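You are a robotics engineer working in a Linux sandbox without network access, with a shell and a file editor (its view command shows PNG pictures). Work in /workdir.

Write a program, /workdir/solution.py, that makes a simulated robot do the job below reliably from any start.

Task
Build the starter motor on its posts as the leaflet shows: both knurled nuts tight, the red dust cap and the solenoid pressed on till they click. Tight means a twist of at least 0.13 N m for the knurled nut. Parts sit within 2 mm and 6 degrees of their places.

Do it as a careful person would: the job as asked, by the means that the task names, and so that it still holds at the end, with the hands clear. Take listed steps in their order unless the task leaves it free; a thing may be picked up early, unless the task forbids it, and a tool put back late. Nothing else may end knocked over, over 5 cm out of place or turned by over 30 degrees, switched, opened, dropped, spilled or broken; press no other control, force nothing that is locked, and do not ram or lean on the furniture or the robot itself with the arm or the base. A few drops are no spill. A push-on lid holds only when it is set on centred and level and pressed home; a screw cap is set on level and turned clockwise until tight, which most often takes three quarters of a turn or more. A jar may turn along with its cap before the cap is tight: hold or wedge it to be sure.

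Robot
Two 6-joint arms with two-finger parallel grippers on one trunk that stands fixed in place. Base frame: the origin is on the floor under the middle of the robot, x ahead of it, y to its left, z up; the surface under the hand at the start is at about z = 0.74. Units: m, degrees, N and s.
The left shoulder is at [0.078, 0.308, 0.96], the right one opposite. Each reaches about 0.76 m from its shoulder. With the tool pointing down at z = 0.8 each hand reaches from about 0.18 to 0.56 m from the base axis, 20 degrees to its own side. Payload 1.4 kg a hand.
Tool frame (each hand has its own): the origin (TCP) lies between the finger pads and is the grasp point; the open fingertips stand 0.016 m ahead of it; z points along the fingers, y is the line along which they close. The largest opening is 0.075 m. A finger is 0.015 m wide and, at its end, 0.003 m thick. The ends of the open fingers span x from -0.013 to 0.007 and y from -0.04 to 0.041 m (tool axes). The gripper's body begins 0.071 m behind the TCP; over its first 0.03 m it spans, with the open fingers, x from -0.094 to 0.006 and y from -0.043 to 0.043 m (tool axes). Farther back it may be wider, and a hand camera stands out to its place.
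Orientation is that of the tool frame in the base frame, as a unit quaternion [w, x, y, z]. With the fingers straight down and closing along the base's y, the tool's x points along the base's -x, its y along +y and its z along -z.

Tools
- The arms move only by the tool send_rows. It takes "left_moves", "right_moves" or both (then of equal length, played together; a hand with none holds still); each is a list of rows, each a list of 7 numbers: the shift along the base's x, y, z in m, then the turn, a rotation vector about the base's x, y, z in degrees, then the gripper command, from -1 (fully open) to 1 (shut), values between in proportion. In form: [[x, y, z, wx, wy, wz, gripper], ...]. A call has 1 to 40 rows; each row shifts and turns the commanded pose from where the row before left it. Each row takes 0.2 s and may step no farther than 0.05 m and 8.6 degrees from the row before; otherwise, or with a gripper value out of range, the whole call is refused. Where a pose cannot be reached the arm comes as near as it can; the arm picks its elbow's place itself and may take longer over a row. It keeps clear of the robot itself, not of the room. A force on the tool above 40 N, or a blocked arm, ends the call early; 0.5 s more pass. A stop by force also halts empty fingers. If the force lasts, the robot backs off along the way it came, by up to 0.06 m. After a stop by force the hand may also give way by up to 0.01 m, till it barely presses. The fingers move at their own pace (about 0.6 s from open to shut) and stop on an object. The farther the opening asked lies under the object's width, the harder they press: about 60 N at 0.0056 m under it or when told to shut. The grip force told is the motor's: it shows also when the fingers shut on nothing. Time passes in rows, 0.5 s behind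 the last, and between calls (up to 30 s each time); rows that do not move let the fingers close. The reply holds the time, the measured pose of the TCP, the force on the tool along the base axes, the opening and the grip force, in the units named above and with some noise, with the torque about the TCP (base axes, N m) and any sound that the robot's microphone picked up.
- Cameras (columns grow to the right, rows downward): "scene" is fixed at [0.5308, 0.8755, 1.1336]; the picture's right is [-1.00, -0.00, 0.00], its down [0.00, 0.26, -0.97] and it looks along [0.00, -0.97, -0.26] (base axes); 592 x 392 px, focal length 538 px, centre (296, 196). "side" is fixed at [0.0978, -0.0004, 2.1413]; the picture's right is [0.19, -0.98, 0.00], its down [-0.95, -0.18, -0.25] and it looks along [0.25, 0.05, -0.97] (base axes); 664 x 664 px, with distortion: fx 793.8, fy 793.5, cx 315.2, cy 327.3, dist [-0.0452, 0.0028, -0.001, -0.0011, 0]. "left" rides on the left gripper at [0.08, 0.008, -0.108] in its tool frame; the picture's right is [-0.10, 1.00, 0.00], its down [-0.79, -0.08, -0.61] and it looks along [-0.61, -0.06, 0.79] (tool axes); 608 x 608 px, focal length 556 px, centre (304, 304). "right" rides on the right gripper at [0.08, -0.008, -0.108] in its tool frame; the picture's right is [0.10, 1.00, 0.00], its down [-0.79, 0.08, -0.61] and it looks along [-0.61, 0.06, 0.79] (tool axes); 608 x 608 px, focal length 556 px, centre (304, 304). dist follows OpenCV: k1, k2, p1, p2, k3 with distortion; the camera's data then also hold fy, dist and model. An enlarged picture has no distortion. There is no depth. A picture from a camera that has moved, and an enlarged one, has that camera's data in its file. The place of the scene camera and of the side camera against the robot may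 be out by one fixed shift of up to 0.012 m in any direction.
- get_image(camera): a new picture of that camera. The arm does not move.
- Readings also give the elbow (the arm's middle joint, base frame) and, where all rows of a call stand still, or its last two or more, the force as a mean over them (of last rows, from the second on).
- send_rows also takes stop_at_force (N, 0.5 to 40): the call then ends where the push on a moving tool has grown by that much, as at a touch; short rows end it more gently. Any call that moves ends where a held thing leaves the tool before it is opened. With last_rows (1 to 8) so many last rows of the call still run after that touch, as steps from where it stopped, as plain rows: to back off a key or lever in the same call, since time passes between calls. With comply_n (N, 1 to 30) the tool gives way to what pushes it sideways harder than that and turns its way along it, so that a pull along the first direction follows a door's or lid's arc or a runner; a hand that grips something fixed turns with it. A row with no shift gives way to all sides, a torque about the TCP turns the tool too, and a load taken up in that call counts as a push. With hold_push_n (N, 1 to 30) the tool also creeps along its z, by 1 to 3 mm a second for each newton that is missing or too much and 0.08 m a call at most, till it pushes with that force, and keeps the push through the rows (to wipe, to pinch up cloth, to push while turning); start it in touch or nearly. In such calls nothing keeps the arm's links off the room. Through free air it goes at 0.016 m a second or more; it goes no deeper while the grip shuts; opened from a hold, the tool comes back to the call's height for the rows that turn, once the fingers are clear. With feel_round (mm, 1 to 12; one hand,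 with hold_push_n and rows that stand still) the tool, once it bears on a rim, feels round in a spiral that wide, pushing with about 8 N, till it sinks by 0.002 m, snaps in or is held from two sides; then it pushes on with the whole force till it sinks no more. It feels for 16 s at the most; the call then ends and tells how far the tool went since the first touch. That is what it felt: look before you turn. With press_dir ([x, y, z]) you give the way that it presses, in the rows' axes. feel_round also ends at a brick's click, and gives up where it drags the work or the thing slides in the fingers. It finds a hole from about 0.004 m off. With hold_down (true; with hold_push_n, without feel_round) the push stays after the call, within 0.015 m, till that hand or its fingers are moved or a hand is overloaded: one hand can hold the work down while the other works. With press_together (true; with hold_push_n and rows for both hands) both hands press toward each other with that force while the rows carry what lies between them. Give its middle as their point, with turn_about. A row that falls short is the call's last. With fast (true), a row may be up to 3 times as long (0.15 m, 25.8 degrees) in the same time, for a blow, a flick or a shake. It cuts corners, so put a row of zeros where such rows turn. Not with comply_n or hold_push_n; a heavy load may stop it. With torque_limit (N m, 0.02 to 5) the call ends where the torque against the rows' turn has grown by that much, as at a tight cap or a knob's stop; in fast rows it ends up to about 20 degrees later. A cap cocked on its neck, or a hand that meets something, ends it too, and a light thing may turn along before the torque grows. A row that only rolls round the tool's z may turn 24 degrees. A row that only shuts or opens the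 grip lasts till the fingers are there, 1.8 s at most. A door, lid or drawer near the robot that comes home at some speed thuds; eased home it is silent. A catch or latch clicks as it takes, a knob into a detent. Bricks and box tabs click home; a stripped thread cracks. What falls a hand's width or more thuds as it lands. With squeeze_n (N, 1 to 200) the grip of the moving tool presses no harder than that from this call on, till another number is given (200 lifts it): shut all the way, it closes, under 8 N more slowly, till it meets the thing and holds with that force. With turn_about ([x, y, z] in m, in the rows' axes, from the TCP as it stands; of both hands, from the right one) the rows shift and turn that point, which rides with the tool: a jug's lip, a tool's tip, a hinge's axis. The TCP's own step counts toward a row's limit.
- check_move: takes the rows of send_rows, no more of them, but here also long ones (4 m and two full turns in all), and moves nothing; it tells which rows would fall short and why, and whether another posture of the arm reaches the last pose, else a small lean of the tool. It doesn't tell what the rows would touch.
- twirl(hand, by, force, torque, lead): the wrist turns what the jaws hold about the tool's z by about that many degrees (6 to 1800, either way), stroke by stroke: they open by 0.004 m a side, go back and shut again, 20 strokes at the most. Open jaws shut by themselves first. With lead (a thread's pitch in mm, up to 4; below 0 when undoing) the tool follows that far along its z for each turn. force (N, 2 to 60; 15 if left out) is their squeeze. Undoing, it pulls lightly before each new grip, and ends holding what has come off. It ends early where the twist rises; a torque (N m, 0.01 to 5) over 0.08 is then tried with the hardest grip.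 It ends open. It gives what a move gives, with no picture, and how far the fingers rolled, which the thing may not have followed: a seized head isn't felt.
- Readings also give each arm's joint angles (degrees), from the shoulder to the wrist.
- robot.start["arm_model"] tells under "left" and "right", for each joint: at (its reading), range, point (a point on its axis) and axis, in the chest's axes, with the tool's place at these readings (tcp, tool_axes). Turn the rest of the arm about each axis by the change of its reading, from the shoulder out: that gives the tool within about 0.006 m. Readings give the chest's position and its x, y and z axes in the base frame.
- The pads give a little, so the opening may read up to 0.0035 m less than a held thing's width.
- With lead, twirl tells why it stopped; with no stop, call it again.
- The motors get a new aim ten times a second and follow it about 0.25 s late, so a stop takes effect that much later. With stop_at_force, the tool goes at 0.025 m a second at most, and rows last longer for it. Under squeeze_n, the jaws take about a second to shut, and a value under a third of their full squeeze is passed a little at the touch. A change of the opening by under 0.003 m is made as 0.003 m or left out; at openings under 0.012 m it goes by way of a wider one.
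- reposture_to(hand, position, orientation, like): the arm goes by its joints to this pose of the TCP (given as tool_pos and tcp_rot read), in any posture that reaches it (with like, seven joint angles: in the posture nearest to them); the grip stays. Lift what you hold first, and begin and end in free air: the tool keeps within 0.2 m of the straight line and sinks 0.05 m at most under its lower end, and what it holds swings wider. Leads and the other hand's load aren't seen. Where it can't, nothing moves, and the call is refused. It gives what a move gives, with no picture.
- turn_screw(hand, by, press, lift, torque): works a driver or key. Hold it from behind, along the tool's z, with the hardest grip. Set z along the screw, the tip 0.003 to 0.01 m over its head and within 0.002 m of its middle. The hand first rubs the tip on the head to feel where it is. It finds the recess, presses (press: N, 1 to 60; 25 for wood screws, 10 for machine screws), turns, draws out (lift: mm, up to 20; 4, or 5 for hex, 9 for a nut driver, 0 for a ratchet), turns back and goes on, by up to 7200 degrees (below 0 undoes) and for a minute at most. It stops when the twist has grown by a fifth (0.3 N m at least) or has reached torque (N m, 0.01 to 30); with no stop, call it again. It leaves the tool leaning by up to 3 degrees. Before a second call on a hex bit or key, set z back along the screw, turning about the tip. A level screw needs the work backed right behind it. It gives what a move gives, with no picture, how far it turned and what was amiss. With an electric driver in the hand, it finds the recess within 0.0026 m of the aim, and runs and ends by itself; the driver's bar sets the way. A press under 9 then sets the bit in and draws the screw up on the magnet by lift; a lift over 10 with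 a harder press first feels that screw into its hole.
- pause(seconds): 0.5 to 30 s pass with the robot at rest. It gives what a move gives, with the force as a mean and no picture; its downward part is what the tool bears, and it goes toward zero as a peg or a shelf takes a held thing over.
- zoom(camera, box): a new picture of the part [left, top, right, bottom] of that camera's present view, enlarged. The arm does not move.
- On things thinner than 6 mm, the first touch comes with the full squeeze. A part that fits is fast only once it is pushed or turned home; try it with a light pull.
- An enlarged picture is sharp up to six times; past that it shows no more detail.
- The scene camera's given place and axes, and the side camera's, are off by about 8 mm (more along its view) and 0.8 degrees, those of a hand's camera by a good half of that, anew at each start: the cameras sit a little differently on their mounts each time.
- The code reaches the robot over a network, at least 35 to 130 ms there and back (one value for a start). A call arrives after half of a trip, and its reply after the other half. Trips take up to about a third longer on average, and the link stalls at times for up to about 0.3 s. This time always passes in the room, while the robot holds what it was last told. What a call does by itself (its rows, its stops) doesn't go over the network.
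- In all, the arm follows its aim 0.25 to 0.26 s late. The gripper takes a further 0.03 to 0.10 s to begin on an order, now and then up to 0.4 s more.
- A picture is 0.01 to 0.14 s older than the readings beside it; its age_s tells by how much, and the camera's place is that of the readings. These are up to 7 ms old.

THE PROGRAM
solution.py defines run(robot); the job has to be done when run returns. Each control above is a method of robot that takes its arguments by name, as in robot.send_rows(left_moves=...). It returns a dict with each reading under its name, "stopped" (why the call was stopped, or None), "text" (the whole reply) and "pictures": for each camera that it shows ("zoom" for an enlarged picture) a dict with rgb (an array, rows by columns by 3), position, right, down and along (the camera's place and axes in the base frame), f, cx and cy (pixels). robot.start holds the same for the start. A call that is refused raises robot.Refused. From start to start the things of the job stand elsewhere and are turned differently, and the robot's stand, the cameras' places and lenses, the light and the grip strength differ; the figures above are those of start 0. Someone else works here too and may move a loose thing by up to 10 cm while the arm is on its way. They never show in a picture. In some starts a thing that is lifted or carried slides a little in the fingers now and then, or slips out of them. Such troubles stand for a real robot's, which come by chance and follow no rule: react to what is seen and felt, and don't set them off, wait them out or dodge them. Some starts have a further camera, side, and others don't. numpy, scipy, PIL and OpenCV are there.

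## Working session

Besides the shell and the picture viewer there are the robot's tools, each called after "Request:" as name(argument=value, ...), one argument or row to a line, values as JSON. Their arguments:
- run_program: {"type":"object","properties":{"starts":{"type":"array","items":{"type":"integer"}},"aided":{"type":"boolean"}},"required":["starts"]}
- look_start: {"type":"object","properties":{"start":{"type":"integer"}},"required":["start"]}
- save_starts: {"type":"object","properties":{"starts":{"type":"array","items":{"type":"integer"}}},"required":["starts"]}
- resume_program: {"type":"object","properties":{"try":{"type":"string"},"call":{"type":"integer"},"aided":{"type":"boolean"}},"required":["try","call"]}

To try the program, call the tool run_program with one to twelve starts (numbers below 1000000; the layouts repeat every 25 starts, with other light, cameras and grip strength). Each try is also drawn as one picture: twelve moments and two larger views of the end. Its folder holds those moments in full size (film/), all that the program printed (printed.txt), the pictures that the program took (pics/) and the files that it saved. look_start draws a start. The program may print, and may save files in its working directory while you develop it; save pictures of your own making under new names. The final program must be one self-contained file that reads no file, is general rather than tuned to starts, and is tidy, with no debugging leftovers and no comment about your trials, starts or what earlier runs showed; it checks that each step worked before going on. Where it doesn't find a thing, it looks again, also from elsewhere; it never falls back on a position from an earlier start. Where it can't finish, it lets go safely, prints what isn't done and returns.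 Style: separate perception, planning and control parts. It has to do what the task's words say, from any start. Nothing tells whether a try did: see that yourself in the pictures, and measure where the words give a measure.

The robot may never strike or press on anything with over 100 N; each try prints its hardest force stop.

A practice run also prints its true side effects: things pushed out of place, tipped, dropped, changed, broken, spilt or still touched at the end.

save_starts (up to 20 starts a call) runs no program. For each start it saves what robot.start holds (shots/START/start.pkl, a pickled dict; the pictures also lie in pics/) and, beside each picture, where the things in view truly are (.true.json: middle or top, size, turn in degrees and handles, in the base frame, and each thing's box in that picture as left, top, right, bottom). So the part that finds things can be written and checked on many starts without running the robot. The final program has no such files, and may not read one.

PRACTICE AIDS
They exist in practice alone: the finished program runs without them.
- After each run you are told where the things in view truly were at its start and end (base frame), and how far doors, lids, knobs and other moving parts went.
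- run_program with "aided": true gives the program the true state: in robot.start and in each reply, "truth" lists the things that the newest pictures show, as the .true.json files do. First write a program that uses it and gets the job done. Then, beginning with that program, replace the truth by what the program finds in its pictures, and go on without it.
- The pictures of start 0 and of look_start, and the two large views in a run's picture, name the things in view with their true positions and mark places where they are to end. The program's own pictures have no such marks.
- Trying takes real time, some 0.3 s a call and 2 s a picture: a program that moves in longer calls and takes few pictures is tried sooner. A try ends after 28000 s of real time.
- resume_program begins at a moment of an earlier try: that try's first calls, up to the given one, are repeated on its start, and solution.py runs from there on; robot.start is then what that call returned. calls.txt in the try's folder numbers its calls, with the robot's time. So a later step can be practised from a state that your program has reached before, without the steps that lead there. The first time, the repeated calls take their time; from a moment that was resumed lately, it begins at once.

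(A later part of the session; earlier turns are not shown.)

```bash
cd /workdir && wc -l src/*.py && cat src/l_survey.py
```

```text
   106 src/a_geometry.py
    89 src/b_kinematics.py
   300 src/c_solids.py
   173 src/d_parts.py
     2 src/devnote.py
   274 src/e_fitting.py
   117 src/ee_colours.py
   132 src/f_calibration.py
   280 src/g_world.py
   383 src/h_grasps.py
   343 src/i_routes.py
   289 src/j_arms.py
   255 src/k_sight.py
   313 src/l_survey.py
   119 src/m_mover.py
   128 src/mm_scout.py
   192 src/n_handling.py
   426 src/o_insertion.py
   215 src/p_job.py
  4136 total
from k_sight import *

CELL = 2.5 * MM
LEAST_CREDIT, CLEAR_CREDIT = 0.3, 0.52
# Parts are looked for in this order. Those of one tier may look alike, and compete for what is seen.
TIERS = ([FRAME], [ARMATURE, CAP], [SOLENOID, RING, BRUSH_PLATE], [BRACKET, COVER, PINION], [CARRIER, PLUNGER, FORK],
         [NUT, PLANET, SPRING])
KEY_PAINTS = {kind: kind.shape.paints[:1] for kind in KINDS} | {ARMATURE: ["copper"], PINION: ["brass", "dark"], SOLENOID: ["brass", "black"]}


def board_from_afar(view):
    """The middle of the board as a fixed camera shows it."""
    xs, ys = np.meshgrid(np.arange(0.1, 0.8, 0.004), np.arange(-0.45, 0.5, 0.004), indexing="ij")
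    points = np.dstack([xs, ys, 0 * xs + TABLE_HEIGHT + BOARD_THICKNESS])
    pixels = view.project(points).astype(np.float32)
    top = cv2.remap(view.rgb, pixels[..., 0], pixels[..., 1], cv2.INTER_LINEAR).astype(float) + 10
    blue = ((top[..., 2] / top[..., 0] > 1.25) & (top[..., 1] > 55)).astype(np.float32)
    cover = cv2.GaussianBlur(cv2.blur(blue, (137, 75), borderType=cv2.BORDER_CONSTANT), (0, 0), 3)
    return points.reshape(-1, 3)[cover.argmax()]


def housing_from_afar(view):
    starts, near = [], board_from_afar(view)
    for yaw in range(0, 360, 10):
        T = pose(turn(EZ, yaw), near)
        merit, shift = slide_search(HOUSING, T, view, 70, grain=1.5, most=200)
        starts.append((merit, slid(T, view, shift, apply(T, HOUSING.middle))))
    starts.sort(key=lambda start: -start[0])
    return max((fit_pose(HOUSING, T, [view], stiffness(40, (1, 1, 8)), slack=5) for _, T in starts[:4]),
               key=lambda fit: fit.score)


def coverage(view, points, bodies):
    """How well a view shows what is at some points, from 0 to 1."""
    shown = cv2.erode(open_map(view, bodies), np.ones((25, 25), np.uint8), borderValue=0)
    return look_up(shown, view, points) * np.minimum(0.45 / np.linalg.norm(points - view.eye, axis=-1), 1) ** 2


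def find_table(views, world):
    """The corners of the stretch of the table on which parts can lie: from its near edge to the leaflet's foot."""
    xs, ys = np.meshgrid(np.arange(0.05, 0.85, CELL), np.arange(-0.55, 0.55, 4 * CELL), indexing="ij")
    points = np.dstack([xs, ys, 0 * xs + world.board_top - BOARD_THICKNESS])
    shown = [look_up(open_map(view, []), view, points) for view in views]
    ground = sum(free * look_up(paint_map(view, paint), view, points) for view, free in zip(views, shown) for paint in ("board", "wood"))
    edge = xs[((ground - 0.3 * sum(shown)) / (sum(shown) + 0.1)).sum(1).cumsum().argmin(), 0]
    return np.array([(min(edge, world.board[0] - BOARD_HALF[0]) - 0.01, world.board[1] - 0.49), world.board + (0.3, 0.49)])


def find_leaflet(views, world):
    """The pose of the leaflet, which leans on its stand behind the board."""
    foot = pose(world.bench[:3, :3], [*world.board, world.board_top - BOARD_THICKNESS])
    shifts = np.array(list(itertools.product(np.arange(0.15, 0.36, 0.007), np.arange(-0.15, 0.15, 0.007), [0])))
    a, b, _, d = LEAFLET.solids[0].top
    across, up = (grid.ravel() for grid in np.meshgrid(np.linspace(-0.14, 1.14, 20), np.linspace(-0.15, 0.9, 12)))
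    points = apply(foot, a + np.outer(across, b - a) + np.outer(up, d - a) + shifts[:, None])
    signs = np.where((across > 0) & (across < 1) & (up > 0), 1, -1)
    votes = sum(look_up(open_map(view, world.motor()), view, points)
                * (look_up(cv2.dilate(paint_map(view, "white"), np.ones((5, 5), np.uint8)), view, points) - 0.5) @ signs for view in views)
    start = shifted(foot, foot[:3, :3] @ shifts[votes.argmax()])
    return fit_pose(LEAFLET, start, views, stiffness((10, 10, 1), (0.2, 1.5, 3)), world.motor(), 8, np.zeros(3)).T


class Evidence:
    """How far some views agree that each cell of a space above the table holds the key paint of a kind."""

    def __init__(self, kind, views, masks, area, table):
        self.corner = np.r_[area[0], table - 3 * CELL]
        self.size = np.r_[(area[1] - area[0]) / CELL, (2 * kind.shape.radius + BOARD_THICKNESS) / CELL + 6].astype(int)
        sums = np.zeros((*self.size[::-1], 2), np.float32)
        for view, mask in zip(views, masks):
            image = np.max([paint_map(view, paint) for paint in KEY_PAINTS[kind]], 0)
            image = cv2.blur(np.dstack([np.minimum(image, mask), mask]), (2, 2), anchor=(0, 0))
            lens = np.array([[view.f, 0, view.centre[0] - SHRINK], [0, view.f, view.centre[1] - SHRINK], [0, 0, SHRINK]])
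            projection = lens @ inv(view.camera)[:3] @ pose(np.eye(3) * CELL, self.corner)
            for k, layer in enumerate(sums):
                layer += cv2.warpPerspective(image, np.c_[projection[:, :2], projection[:, 2:] @ [k, 1]], tuple(self.size[:2].tolist()),
                                             flags=cv2.WARP_INVERSE_MAP | cv2.INTER_NEAREST)
        self.cells = np.ascontiguousarray((sums[..., 0] / (sums[..., 1] + 100)).T)

    def at(self, middles, offsets):
        """For each of some middles the mean evidence at some offsets from it."""
        cells = ((middles[:, None] - self.corner + offsets) / CELL + 0.5).astype(np.int32)
        return self.cells.take(np.ravel_multi_index(cells.T, self.size, mode="clip")).mean(0)

    def spots(self, world, reach):
        """Places on the table within some reach of which there is something, but for those behind the leaflet's foot."""
        found = cv2.dilate((self.cells[:, :, 3:].max(2) > 0.45).astype(np.uint8), np.ones((2 * int(reach / CELL) + 1,) * 2, np.uint8))
        spots = np.argwhere(found) * CELL + self.corner[:2]
        x, y, _ = apply(inv(world.leaflet), np.c_[spots, spots[:, 0]]).T
        return spots[(x < 0) | (np.abs(y) > 0.215)]


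def attitudes(kind):
    """The ways in which a part can rest on level ground, but for turns that hardly show."""
    turns = range(0, kind.period, 15) if kind in (FORK, BRACKET, BRUSH_PLATE) else [0]
    ways = [turn(EZ, a) @ turn(EY, tilt) for tilt in ([0] if kind.flips else [0, 180]) for a in turns]
    if kind.lying_tilt:
        ways += [turn(EZ, a) @ turn(EY, kind.lying_tilt) for a in range(0, 180 if kind.flips else 360, 10 if kind.height > 50 * MM else 20)]
    return ways


def rest_heights(world, shape, R, spots):
    """The height of a shape's middle when it is let down, turned by R, on the table, and on the board at some spots."""
    axes = world.bench[:3, :3]
    points = (shape.skin - shape.middle) @ R.T @ axes
    points = points[np.argsort(points[:, 2])]
    points = points[points[:, 2] < points[0, 2] + BOARD_THICKNESS + 3 * MM]
    points = points[np.sort(np.unique(np.floor(points[:, :2] / (4 * MM)) @ [1, 999], return_index=True)[1])]
    local = (spots - world.board) @ axes[:2, :2]
    over = np.ones((len(spots), len(points)), bool)
    for k in (0, 1):
        places, rows = np.unique(np.round(local[:, k] / MM), return_inverse=True)
        over &= (np.abs(places[:, None] * MM + points[:, k]) < BOARD_HALF[k] - MM)[rows]
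    return world.board_top - BOARD_THICKNESS - points[0, 2], over.any(1) * (world.board_top - points[over.argmax(1), 2])


def resting_places(world, kind, spots):
    """Attitudes of a part, each with the places of its middle at which it could rest so: level, or off the board's edge."""
    local = (spots - world.board) @ world.bench[:2, :2]
    for R in attitudes(kind):
        table, board = rest_heights(world, kind.shape, R, spots)
        yield R, np.c_[spots, np.maximum(table, board)][world.on_board(spots, 5 * MM) | (board < table + 4 * MM)]
        for axis, side in itertools.product((0, 1), (-1, 1)):
            outward, beyond = world.bench[:3, axis] * side, local[:, axis] * side - BOARD_HALF[axis]
            within = kind.shape.radius if kind is CARRIER else 4 * MM
            near = spots[(beyond > -within) & (beyond < kind.shape.radius) & (np.abs(local[:, 1 - axis]) < BOARD_HALF[1 - axis] + 10 * MM)]
            if len(near) and (R[2, 2] > 0.9 and kind.stands or R[2, 2] < -0.9 and not kind.period or abs(R[:, 2] @ outward) > 0.3):
                for leaning in (turn(cross(EZ, outward), tilt) @ R for tilt in (13, 20, 28, 38)):
                    table, board = rest_heights(world, kind.shape, leaning, near)
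                    yield leaning, np.c_[near, np.maximum(table, board)][np.abs(board - table + MM) < 3 * MM]


@functools.lru_cache(256)
def telling_points(kind, up):
    """Points, from its middle, at which a part shows its key paint when a direction of it is up, and points round those."""
    shape = Shape([solid for solid in kind.shape.solids if getattr(solid, "paint", None) in KEY_PAINTS[kind]])
    inside, outside = shape.bulk(), shape.bulk(3.0, 6.0)
    if KEY_PAINTS[kind][0] in ("steel", "copper", "brown"):
        inside = shape.bulk(-2.0, 0.0, 600)
        inside = inside[np.isinf(kind.shape.cast(shape.middle + up, inside + np.array(up) * 3 * MM)[0])]
        outside = outside[np.argsort(np.linalg.norm(outside[:, None] - inside, axis=2).min(1))[:100]]
    return [np.random.default_rng(0).permutation(points)[:40] - kind.shape.middle for points in (inside, outside)]


def likely_places(world, kind, evidence, count):
    """Yields the places where a part would fill the evidence best, each with the ways in which it could lie there.

    A way is an attitude, places for the part's middle, and how well it would fill the evidence at each."""
    shape, ways = kind.shape, []
    for R, middles in resting_places(world, kind, evidence.spots(world, shape.radius / 3)):
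        inside, outside = (points @ R.T for points in telling_points(kind, tuple(R[2].round())))
        for some, least in ((3, 0.12), (9, 0.25)):
            middles = middles[evidence.at(middles, inside[:some]) > least]
        if len(middles):
            ways.append((R, middles, evidence.at(middles, inside) - 0.85 * evidence.at(middles, outside)))
    for _ in range(count if ways else 0):
        _, middles, merits = max(ways, key=lambda way: way[2].max())
        middle, best, here = middles[merits.argmax()], merits.max(), []
        if best < 0.06:
            return
        for R, middles, merits in ways:
            distances = np.linalg.norm(middles - middle, axis=1)
            near = (distances < 0.4 * shape.radius + 4 * MM) & (merits > 0.4 * best - 0.05)
            if near.any():
                here.append((R, middles[near], merits[near]))
            merits[distances < 0.8 * shape.radius] = -1
        yield sorted(here, key=lambda way: -way[2].max() - 0.1 * (way[0][2, 2] > 0.999))[:30]


def way_poses(shape, R, middles):
    poses = np.tile(pose(R), (len(middles), 1, 1))
    poses[:, :3, 3] = middles - R @ shape.middle
    return poses


def likeliest_ways(shape, ways, views, occluders, count=5):
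    """Those poses among some ways of lying whose edges some views bear out best, and how well they do."""
    starts = []
    for R, middles, merits in ways:
        poses = way_poses(shape, R, middles)
        edges = [seen_edges(shape, poses[merits.argmax()], view, occluders, 80) for view in views]
        borne = sum(pose_merits(shape, poses, view, some, 1.6) for view, some in zip(views, edges))
        merits = borne / (sum(len(some[0]) for some in edges) + 20) + 0.25 * merits
        starts.append((merits.max(), poses[merits.argmax()]))
    starts.sort(key=lambda start: -start[0])
    return starts[0][0], [T for _, T in starts[:count] + [start for start in starts[count:] if start[1][2, 2] > 0.999][:2]]


def best_views(shape, T, views, masks, count=3):
    """Those views that show the most of a shape, from different sides."""
    points, middle = apply(T, shape.bulk(count=50)), apply(T, shape.middle)
    shares = np.array([look_up(mask, view, points).mean() for view, mask in zip(views, masks)])
    merits = shares ** 2 / np.sqrt([view.pixel_size(middle) for view in views])
    lines = np.array([unit(view.eye - middle) for view in views])
    chosen = []
    while len(chosen) < count and shares[merits.argmax()] > 0.3 and merits.max() > 0:
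        chosen.append(merits.argmax())
        merits *= np.clip(0.5 + np.linalg.norm(lines - lines[chosen[-1]], axis=1), 0, 1)
        merits[chosen[-1]] = 0
    return [views[k] for k in chosen]


def other_ways(kind, T):
    """Poses that differ from one only in ways that hardly show: turned about the axis, or end for end."""
    turns = spins(wrap(np.arange(0, kind.period, 12), kind.period)) if kind.period and kind is not FORK else np.eye(4)[None]
    return T @ (np.concatenate([turns, end_for_end(kind) @ turns]) if kind in (NUT, CAP, RING) else turns)


def refined(kind, T, views, occluders, prior):
    """The best fit of a part among the ways in which it may lie where it was found. The way given wins a close call."""
    if kind is FRAME:
        return fit_part(kind, T, views, prior, occluders, 1.5)
    given, *others = other_ways(kind, T)
    if len(others) > 3:
        others.sort(key=lambda T: -support(kind, fit_pose(kind.shape, T, views, prior, occluders, 0.3, most=250), views, occluders))
    fits = [fit_pose(kind.shape, T, views, prior, occluders, 1.5) for T in [given, *others[:3]]]
    return max(fits, key=lambda fit: support(kind, fit, views, occluders) * (1.03 if fit is fits[0] else 1))


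def painted(kind, fit, views, occluders):
    shares = [paint_share(kind, T, [view], occluders) for view, T in zip(views, fit.seen_at)]
    return np.average(shares, weights=fit.counts + 1e-6)


def support(kind, fit, views, occluders):
    """How much speaks for one fit of a part against others. Parts seldom lie upside down."""
    return (fit.score - 0.25) * math.sqrt(fit.count) * painted(kind, fit, views, occluders) * (1 - 0.06 * (fit.T[2, 2] < -0.7))


def credit_for(kind, fit, views, occluders):
    """How well both the edges and the colours of some views bear out a part at a fitted pose."""
    return fit.score * min(painted(kind, fit, views, occluders) / 0.7, 1) * min(fit.count / 60, 1)


def grounded(world, kind, T):
    """A fitted pose made level and set on the ground, where it is nearly so."""
    middle, axis = apply(T, kind.shape.middle), T[:3, 2]
    tilt = min((0, kind.lying_tilt, 180), key=lambda tilt: abs(tilt - angle_between(axis, EZ)))
    if abs(tilt - angle_between(axis, EZ)) < 3 + 0.04 / kind.shape.radius:
        T = turned_about(T, aligning(axis, turn(EZ, yaw_of(axis)) @ turn(EY, tilt)[:, 2]), middle)
    drop = middle[2] - np.maximum(*rest_heights(world, kind.shape, T[:3, :3], middle[None, :2]))[0]
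    return shifted(T, -EZ * drop * (abs(drop) < 4 * MM))


def pierces_leaflet(world, shape, T):
    foot, _, _, head = LEAFLET.solids[0].top
    x, y, z = (apply(inv(world.leaflet) @ T, shape.skin) - foot * [1, 0, 1]).T
    return ((x - z * head[0] / head[2] > 5 * MM) & (np.abs(y) < abs(foot[1]) - 5 * MM)).any()


def candidates(world, kind, count, views, masks, area, breadth):
    """The likeliest things of a kind that some views show in an area, each with its credit as its score."""
    evidence = Evidence(kind, views, masks, area, world.board_top - BOARD_THICKNESS)
    shape, occluders, prior, places, things = kind.shape, world.bodies(), stiffness((4, 4, 1), (6, 6, 15)), [], []
    for ways in likely_places(world, kind, evidence, 4 * (count + breadth)):
        poses = [way_poses(shape, R, middles)[merits.argmax()] for R, middles, merits in ways[:4]]
        near = best_views(shape, poses[0], views, masks)
        if near and any(least_paint_share(kind, T, near, occluders) > 0.15 for T in poses):
            places.append((*likeliest_ways(shape, ways, near, occluders), near))
        if len(places) == count + breadth:
            break
    for _, starts, near in sorted(places, key=lambda place: -place[0])[:count + breadth // 2]:
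        if sum(thing.score > 0.62 for thing in things) < count + (kind in TIERS[-1]):
            fit = max((fit_pose(shape, T, near, prior, occluders, 2.5, most=200) for T in starts),
                      key=lambda fit: support(kind, fit, near, occluders))
            if credit_for(kind, fit, near, occluders) > 0.7 * LEAST_CREDIT and not pierces_leaflet(world, shape, fit.T):
                fit = refined(kind, fit.T, near, occluders, prior)
                things.append(Thing(kind, grounded(world, kind, fit.T), credit_for(kind, fit, near, occluders)))
            note("candidate", kind=kind.name, credit=round(credit_for(kind, fit, near, occluders), 2), at=apply(fit.T, kind.shape.middle) / MM, fit=fit)
    return things


def is_certain(thing, sure, views, world):
    """Whether a part that has been found needs no closer look."""
    if thing.kind is FRAME:
        occluders = world.bodies(without=thing)
        if not label_turn(fit_pose(FRAME.shape, thing.T, views, stiffness(1, 1), occluders, 1.0), views, occluders)[2]:
            return False
    return thing.score > sure + 0.15 * (thing.T[2, 2] < -0.5 and not thing.kind.flips)


def displaced_things(world, views):
    """The loose parts that some views show not to be in their places any more."""
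    masks, things = [open_map(view, world.motor()) for view in views], []
    for thing in world.loose:
        kind, occluders = thing.kind, world.bodies(without=thing)
        near = best_views(kind.shape, thing.T, views, masks)
        if near:
            fit = fit_pose(kind.shape, thing.T, near, stiffness((3, 3, 1), 3), occluders, 2.5, most=200)
            note("still there?", kind=kind.name, credit=round(credit_for(kind, fit, near, occluders), 2), fit=fit)
            things += [thing] * bool(fit.count > 80 and credit_for(kind, fit, near, occluders) < 0.25)
    return things


def overlap(a, b):
    """The larger share of either of two bodies that lies within the other's hull."""
    return max((p[0].hull_distance(apply(inv(p[1]) @ q[1], q[0].bulk(count=50))) < 0).mean() for p, q in ((a, b), (b, a)))


def find_things(world, wanted, views, area, breadth=5):
    """Adds to the world those of some kinds of things that the views show in an area. Returns the kinds not found."""
    wanted = list(wanted)
    for tier in TIERS:
        known = [body for body in world.bodies() if body[0] is not LEAFLET]
        masks = [open_map(view, known) for view in views] if set(tier) & set(wanted) else None
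        found = [thing for kind in tier if kind in wanted
                 for thing in candidates(world, kind, wanted.count(kind), views, masks, area, breadth)]
        for thing in sorted(found, key=lambda thing: -thing.score):
            least = CLEAR_CREDIT if world.is_doubted(thing) else LEAST_CREDIT
            if thing.kind in wanted and thing.score > least and all(overlap(thing.body, rival.body) < 0.25 for rival in world.loose):
                wanted.remove(thing.kind)
                world.loose.append(thing)
    return wanted
```

```bash
cd /workdir && cat src/mm_scout.py && cat scratch/t_f50.py && cat scratch/t_disp.py
```

```text
from m_mover import *

CEILING = Shape([box(-300, 450, -500, 500, 100, 130, "black")])


class Scout:
    """Looks over the table from above: to calibrate the arms, and to find parts."""

    def __init__(self, job):
        self.rig, self.sight, self.mover, self.world = job.rig, job.sight, job.mover, job.world
        self.calibration, self.views, self.hand, self.table = job.calibration, [], HANDS[1], None
        self.chance = np.random.default_rng(0)

    def look_at(self, point, radius=0.0, steep=0.85):
        """Adds a view of a point, enlarged to a radius if one is given, from a side from which none has seen it yet."""
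        earlier = [unit(point - view.eye) for view in self.views if view.shows(view.project(point), 60)]

        def preference(lines):
            length = np.linalg.norm(lines, axis=1)
            lines = lines / length[:, None]
            repeats = sum(np.exp(-np.square(lines - line).sum(1) / 0.2) for line in earlier)
            return 3 * np.abs(lines[:, 2] + steep) + 8 * np.abs(length - 0.38) + repeats * (1.5 if radius else 0.4)

        hands = sorted(HANDS, key=lambda hand: -SIDE[hand] * point[1] - 0.05 * (hand == self.hand))
        return any(self.go_and_look(hand, point, (0.34, 0.38, 0.42, 0.47), preference, radius) for hand in hands)

    def go_and_look(self, hand, point, distances, preference, radius=0.0):
        """Takes a picture of a point, keeping the hands above whatever may stand on the table unseen."""
        self.world.unseen = [(CEILING, self.world.bench)]
        try:
            self.mover.park(other(hand))
            if not self.mover.look_from(hand, point[None], distances, preference, self.world.motor()):
                return False
        except Lost:
            raise
        except Stuck:
            return False
        finally:
            self.world.unseen = []
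        self.hand = hand
        self.views.append(self.sight.picture(hand, point if radius else None, radius))
        return True

    def tour(self, area, count):
        """Adds views of an area, each of the stretch that has been seen the least. Yields them as they are taken."""
        xs, ys = np.meshgrid(*(np.arange(a, b, 0.02) for a, b in area.T), indexing="ij")
        cells = np.dstack([xs, ys, 0 * xs + self.world.board_top])
        tried = np.zeros(xs.shape)
        for _ in range(count):
            seen = sum(coverage(view, cells, self.world.motor()) for view in self.views) + tried
            wants = cv2.GaussianBlur(0.35 ** seen, (0, 0), 3.5, borderType=cv2.BORDER_CONSTANT)
            wants *= (1 + 0.5 * (ys * SIDE[self.hand] > 0)) * self.chance.uniform(0.9, 1.1, xs.shape)
            point = cells.reshape(-1, 3)[wants.argmax()]
            tried += 0.5 * (np.linalg.norm(cells - point, axis=2) < 0.1)
            if self.look_at(point):
                yield self.views[-1]

    def calibrate(self, scene):
        """Learns where the hands truly are against the bench, from views of the housing and the board."""
        sight, calibration = self.sight, self.calibration
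        calibration.guess_bench(housing_from_afar(scene).T)
        self.world.bench = calibration.bench()
        for hand in HANDS:
            sight.learn_fingers(hand, sight.lenses[hand])
        for hand in HANDS:
            views, found = [], 0
            for azimuth, elevation in ((-10, 55), (-60, 70), (-35, 40), (10, 70), (-70, 50), (-30, 60)):
                wanted = 0.3 * (heading(azimuth * SIDE[hand]) * math.cos(math.radians(elevation)) - EZ * math.sin(math.radians(elevation)))
                if found < 3 and self.go_and_look(hand, apply(self.world.bench, [0, -0.015, 0.07]), (0.3, 0.34),
                                                  lambda lines: np.linalg.norm(lines - wanted, axis=1) * 15):
                    views.append(self.views[-1])
                    sight.learn_fingers(hand, views[-1])
                    found += sight.learn_housing(views[-1])
                    self.world.bench = calibration.bench()
            if found < 2:
                raise Stuck("the housing can't be made out")
            sight.balances[hand] = balance_of(views)
            for view in views:
                view.balance = sight.balances[hand]
                sight.learn_board(view)

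    def survey(self, kinds):
        """Looks over the whole table, calibrating on as it goes, and finds the leaflet and some kinds of parts."""
        world, sight = self.world, self.sight
        for view in self.tour(world.board + np.array([(-0.25, -0.44), (0.3, 0.44)]), 13):
            sight.learn_housing(view)
            sight.learn_board(view)
            world.bench = self.calibration.bench()
        for view in self.views:
            sight.place(view)
        world.leaflet, self.table = find_leaflet(self.views, world), find_table(self.views, world)
        self.find(kinds, self.table)

    def find(self, kinds, area):
        """Finds some kinds of parts in an area, with more views where they are missing or in doubt. Tells whether it did."""
        world, known = self.world, list(self.world.loose)
        for sure in (0.62, 0.48, 0):
            kinds = find_things(world, kinds, self.views, area)
            doubtful = [thing for thing in world.loose if thing not in known and sure and not is_certain(thing, sure, self.views, world)]
            note("found", missing=[kind.name for kind in kinds], doubtful=[(thing.kind.name, round(thing.score, 2)) for thing in doubtful])
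            if kinds and sure:
                list(self.tour(area, 3))
            for thing in doubtful:
                for _ in range(2):
                    self.look_at(thing.middle, thing.kind.shape.radius + 30 * MM, 0.7)
                world.loose.remove(thing)
                kinds.append(thing.kind)
            known = list(world.loose)
        self.views = []
        return not kinds

    def check_board(self):
        """Looks at the motor, which shows it if the board has slid with the parts that stand on it."""
        point = apply(self.world.bench, HOUSING.middle)
        if self.look_at(point):
            self.sight.motor_views([self.hand], point)

    def search(self, kind, near):
        """Looks for a lost part: first near a point if one is given, then all over the table."""
        self.mover.park_both()
        self.check_board()
        areas = [] if near is None else [(np.clip(near[:2] + [[-0.14], [0.14]], *self.table), 3)]
        for area, count in areas + [(self.table, 10)]:
            list(self.tour(area - [[0.04, 0], [0, 0]], count))
            if self.find([kind], area):
                return
        self.world.doubted = []
        raise Stuck(f"the {kind.name} can't be found")
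from t_route import *
def prep(f):
    job=restore('/workdir/runs/'+f); V=job.saved['views']
    for v in V: v.hands=gripper_bodies(job.calibration.tool(v.posture),FULL_OPENING)
    devnote.HOOK[0]=lambda tag,**k: tag=='candidate' and print('  ',k['kind'],k['credit'],k['at'].round(),k['fit'].scores,k['fit'].T[:3,2])
    return job,job.world,V
if __name__=='__main__':
    job,w,V=prep('049_start71/find082.pkl')
    d=displaced_things(w,V); w.loose=[t for t in w.loose if t not in d]
    print(find_things(w,[PINION]+[t.kind for t in d],V,job.saved['area']),[(t.kind.name,t.middle/MM,t.score) for t in w.loose[-2:]])
    job,w,V=prep('049_start50/find075.pkl'); area=job.saved['area']
    masks=[open_map(v,[b for b in w.bodies() if b[0] is not LEAFLET]) for v in V]
    ev=Evidence(PINION,V,masks,area,w.board_top-BOARD_THICKNESS)
    ways=next(likely_places(w,PINION,ev,3))
    for R,m,me in ways[:30:2]: print(R[:,2],(m[me.argmax()]/MM).round(),me.max().round(2),len(m))
    near=best_views(PINION.shape,way_poses(PINION.shape,*ways[0][:2])[0],V,masks)
    for T in likeliest_ways(PINION.shape,ways,near,w.bodies())[1]:
        f=fit_pose(PINION.shape,T,near,stiffness((4,4,1),(6,6,15)),w.bodies(),2.5,most=200); print(T[:3,2],f.T[:3,2],apply(f.T,PINION.shape.middle)/MM,f.scores,support(PINION,f,near,w.bodies()))
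        for pivot in (20.95,24.25):
            f2=fit_pose(PINION.shape,f.T@pose(turn(EX,180),EZ*2*pivot*MM),near,stiffness((4,4,1),(6,6,15)),w.bodies(),1.5); print('     flipped',pivot,f2.scores,support(PINION,f2,near,w.bodies()),apply(f2.T,PINION.shape.middle)/MM)
from t_route import *
import glob
files=sorted(f for p in sys.argv[1:] for f in glob.glob(f'/workdir/runs/{p}/find*.pkl'))
for f in files:
    try: job=restore(f)
    except Exception as e: continue
    w=job.world; V=job.saved['views']
    if not w.loose: continue
    for v in V: v.hands=gripper_bodies(job.calibration.tool(v.posture),FULL_OPENING)
    out=[]; devnote.HOOK[0]=lambda tag,**k: out.append((k['credit'],k['kind'],int(k['fit'].count),len(k['fit'].scores)))
    t0=time.time(); d=displaced_things(w,V)
    print(f[14:],len(V),[k.name for k in job.saved['kinds']],'gone',[t.kind.name for t in d],[(float(c),n.split()[-1],m,k) for c,n,m,k in sorted(out) if c<0.45],len(out),'%.0fs'%(time.time()-t0),flush=True)
```

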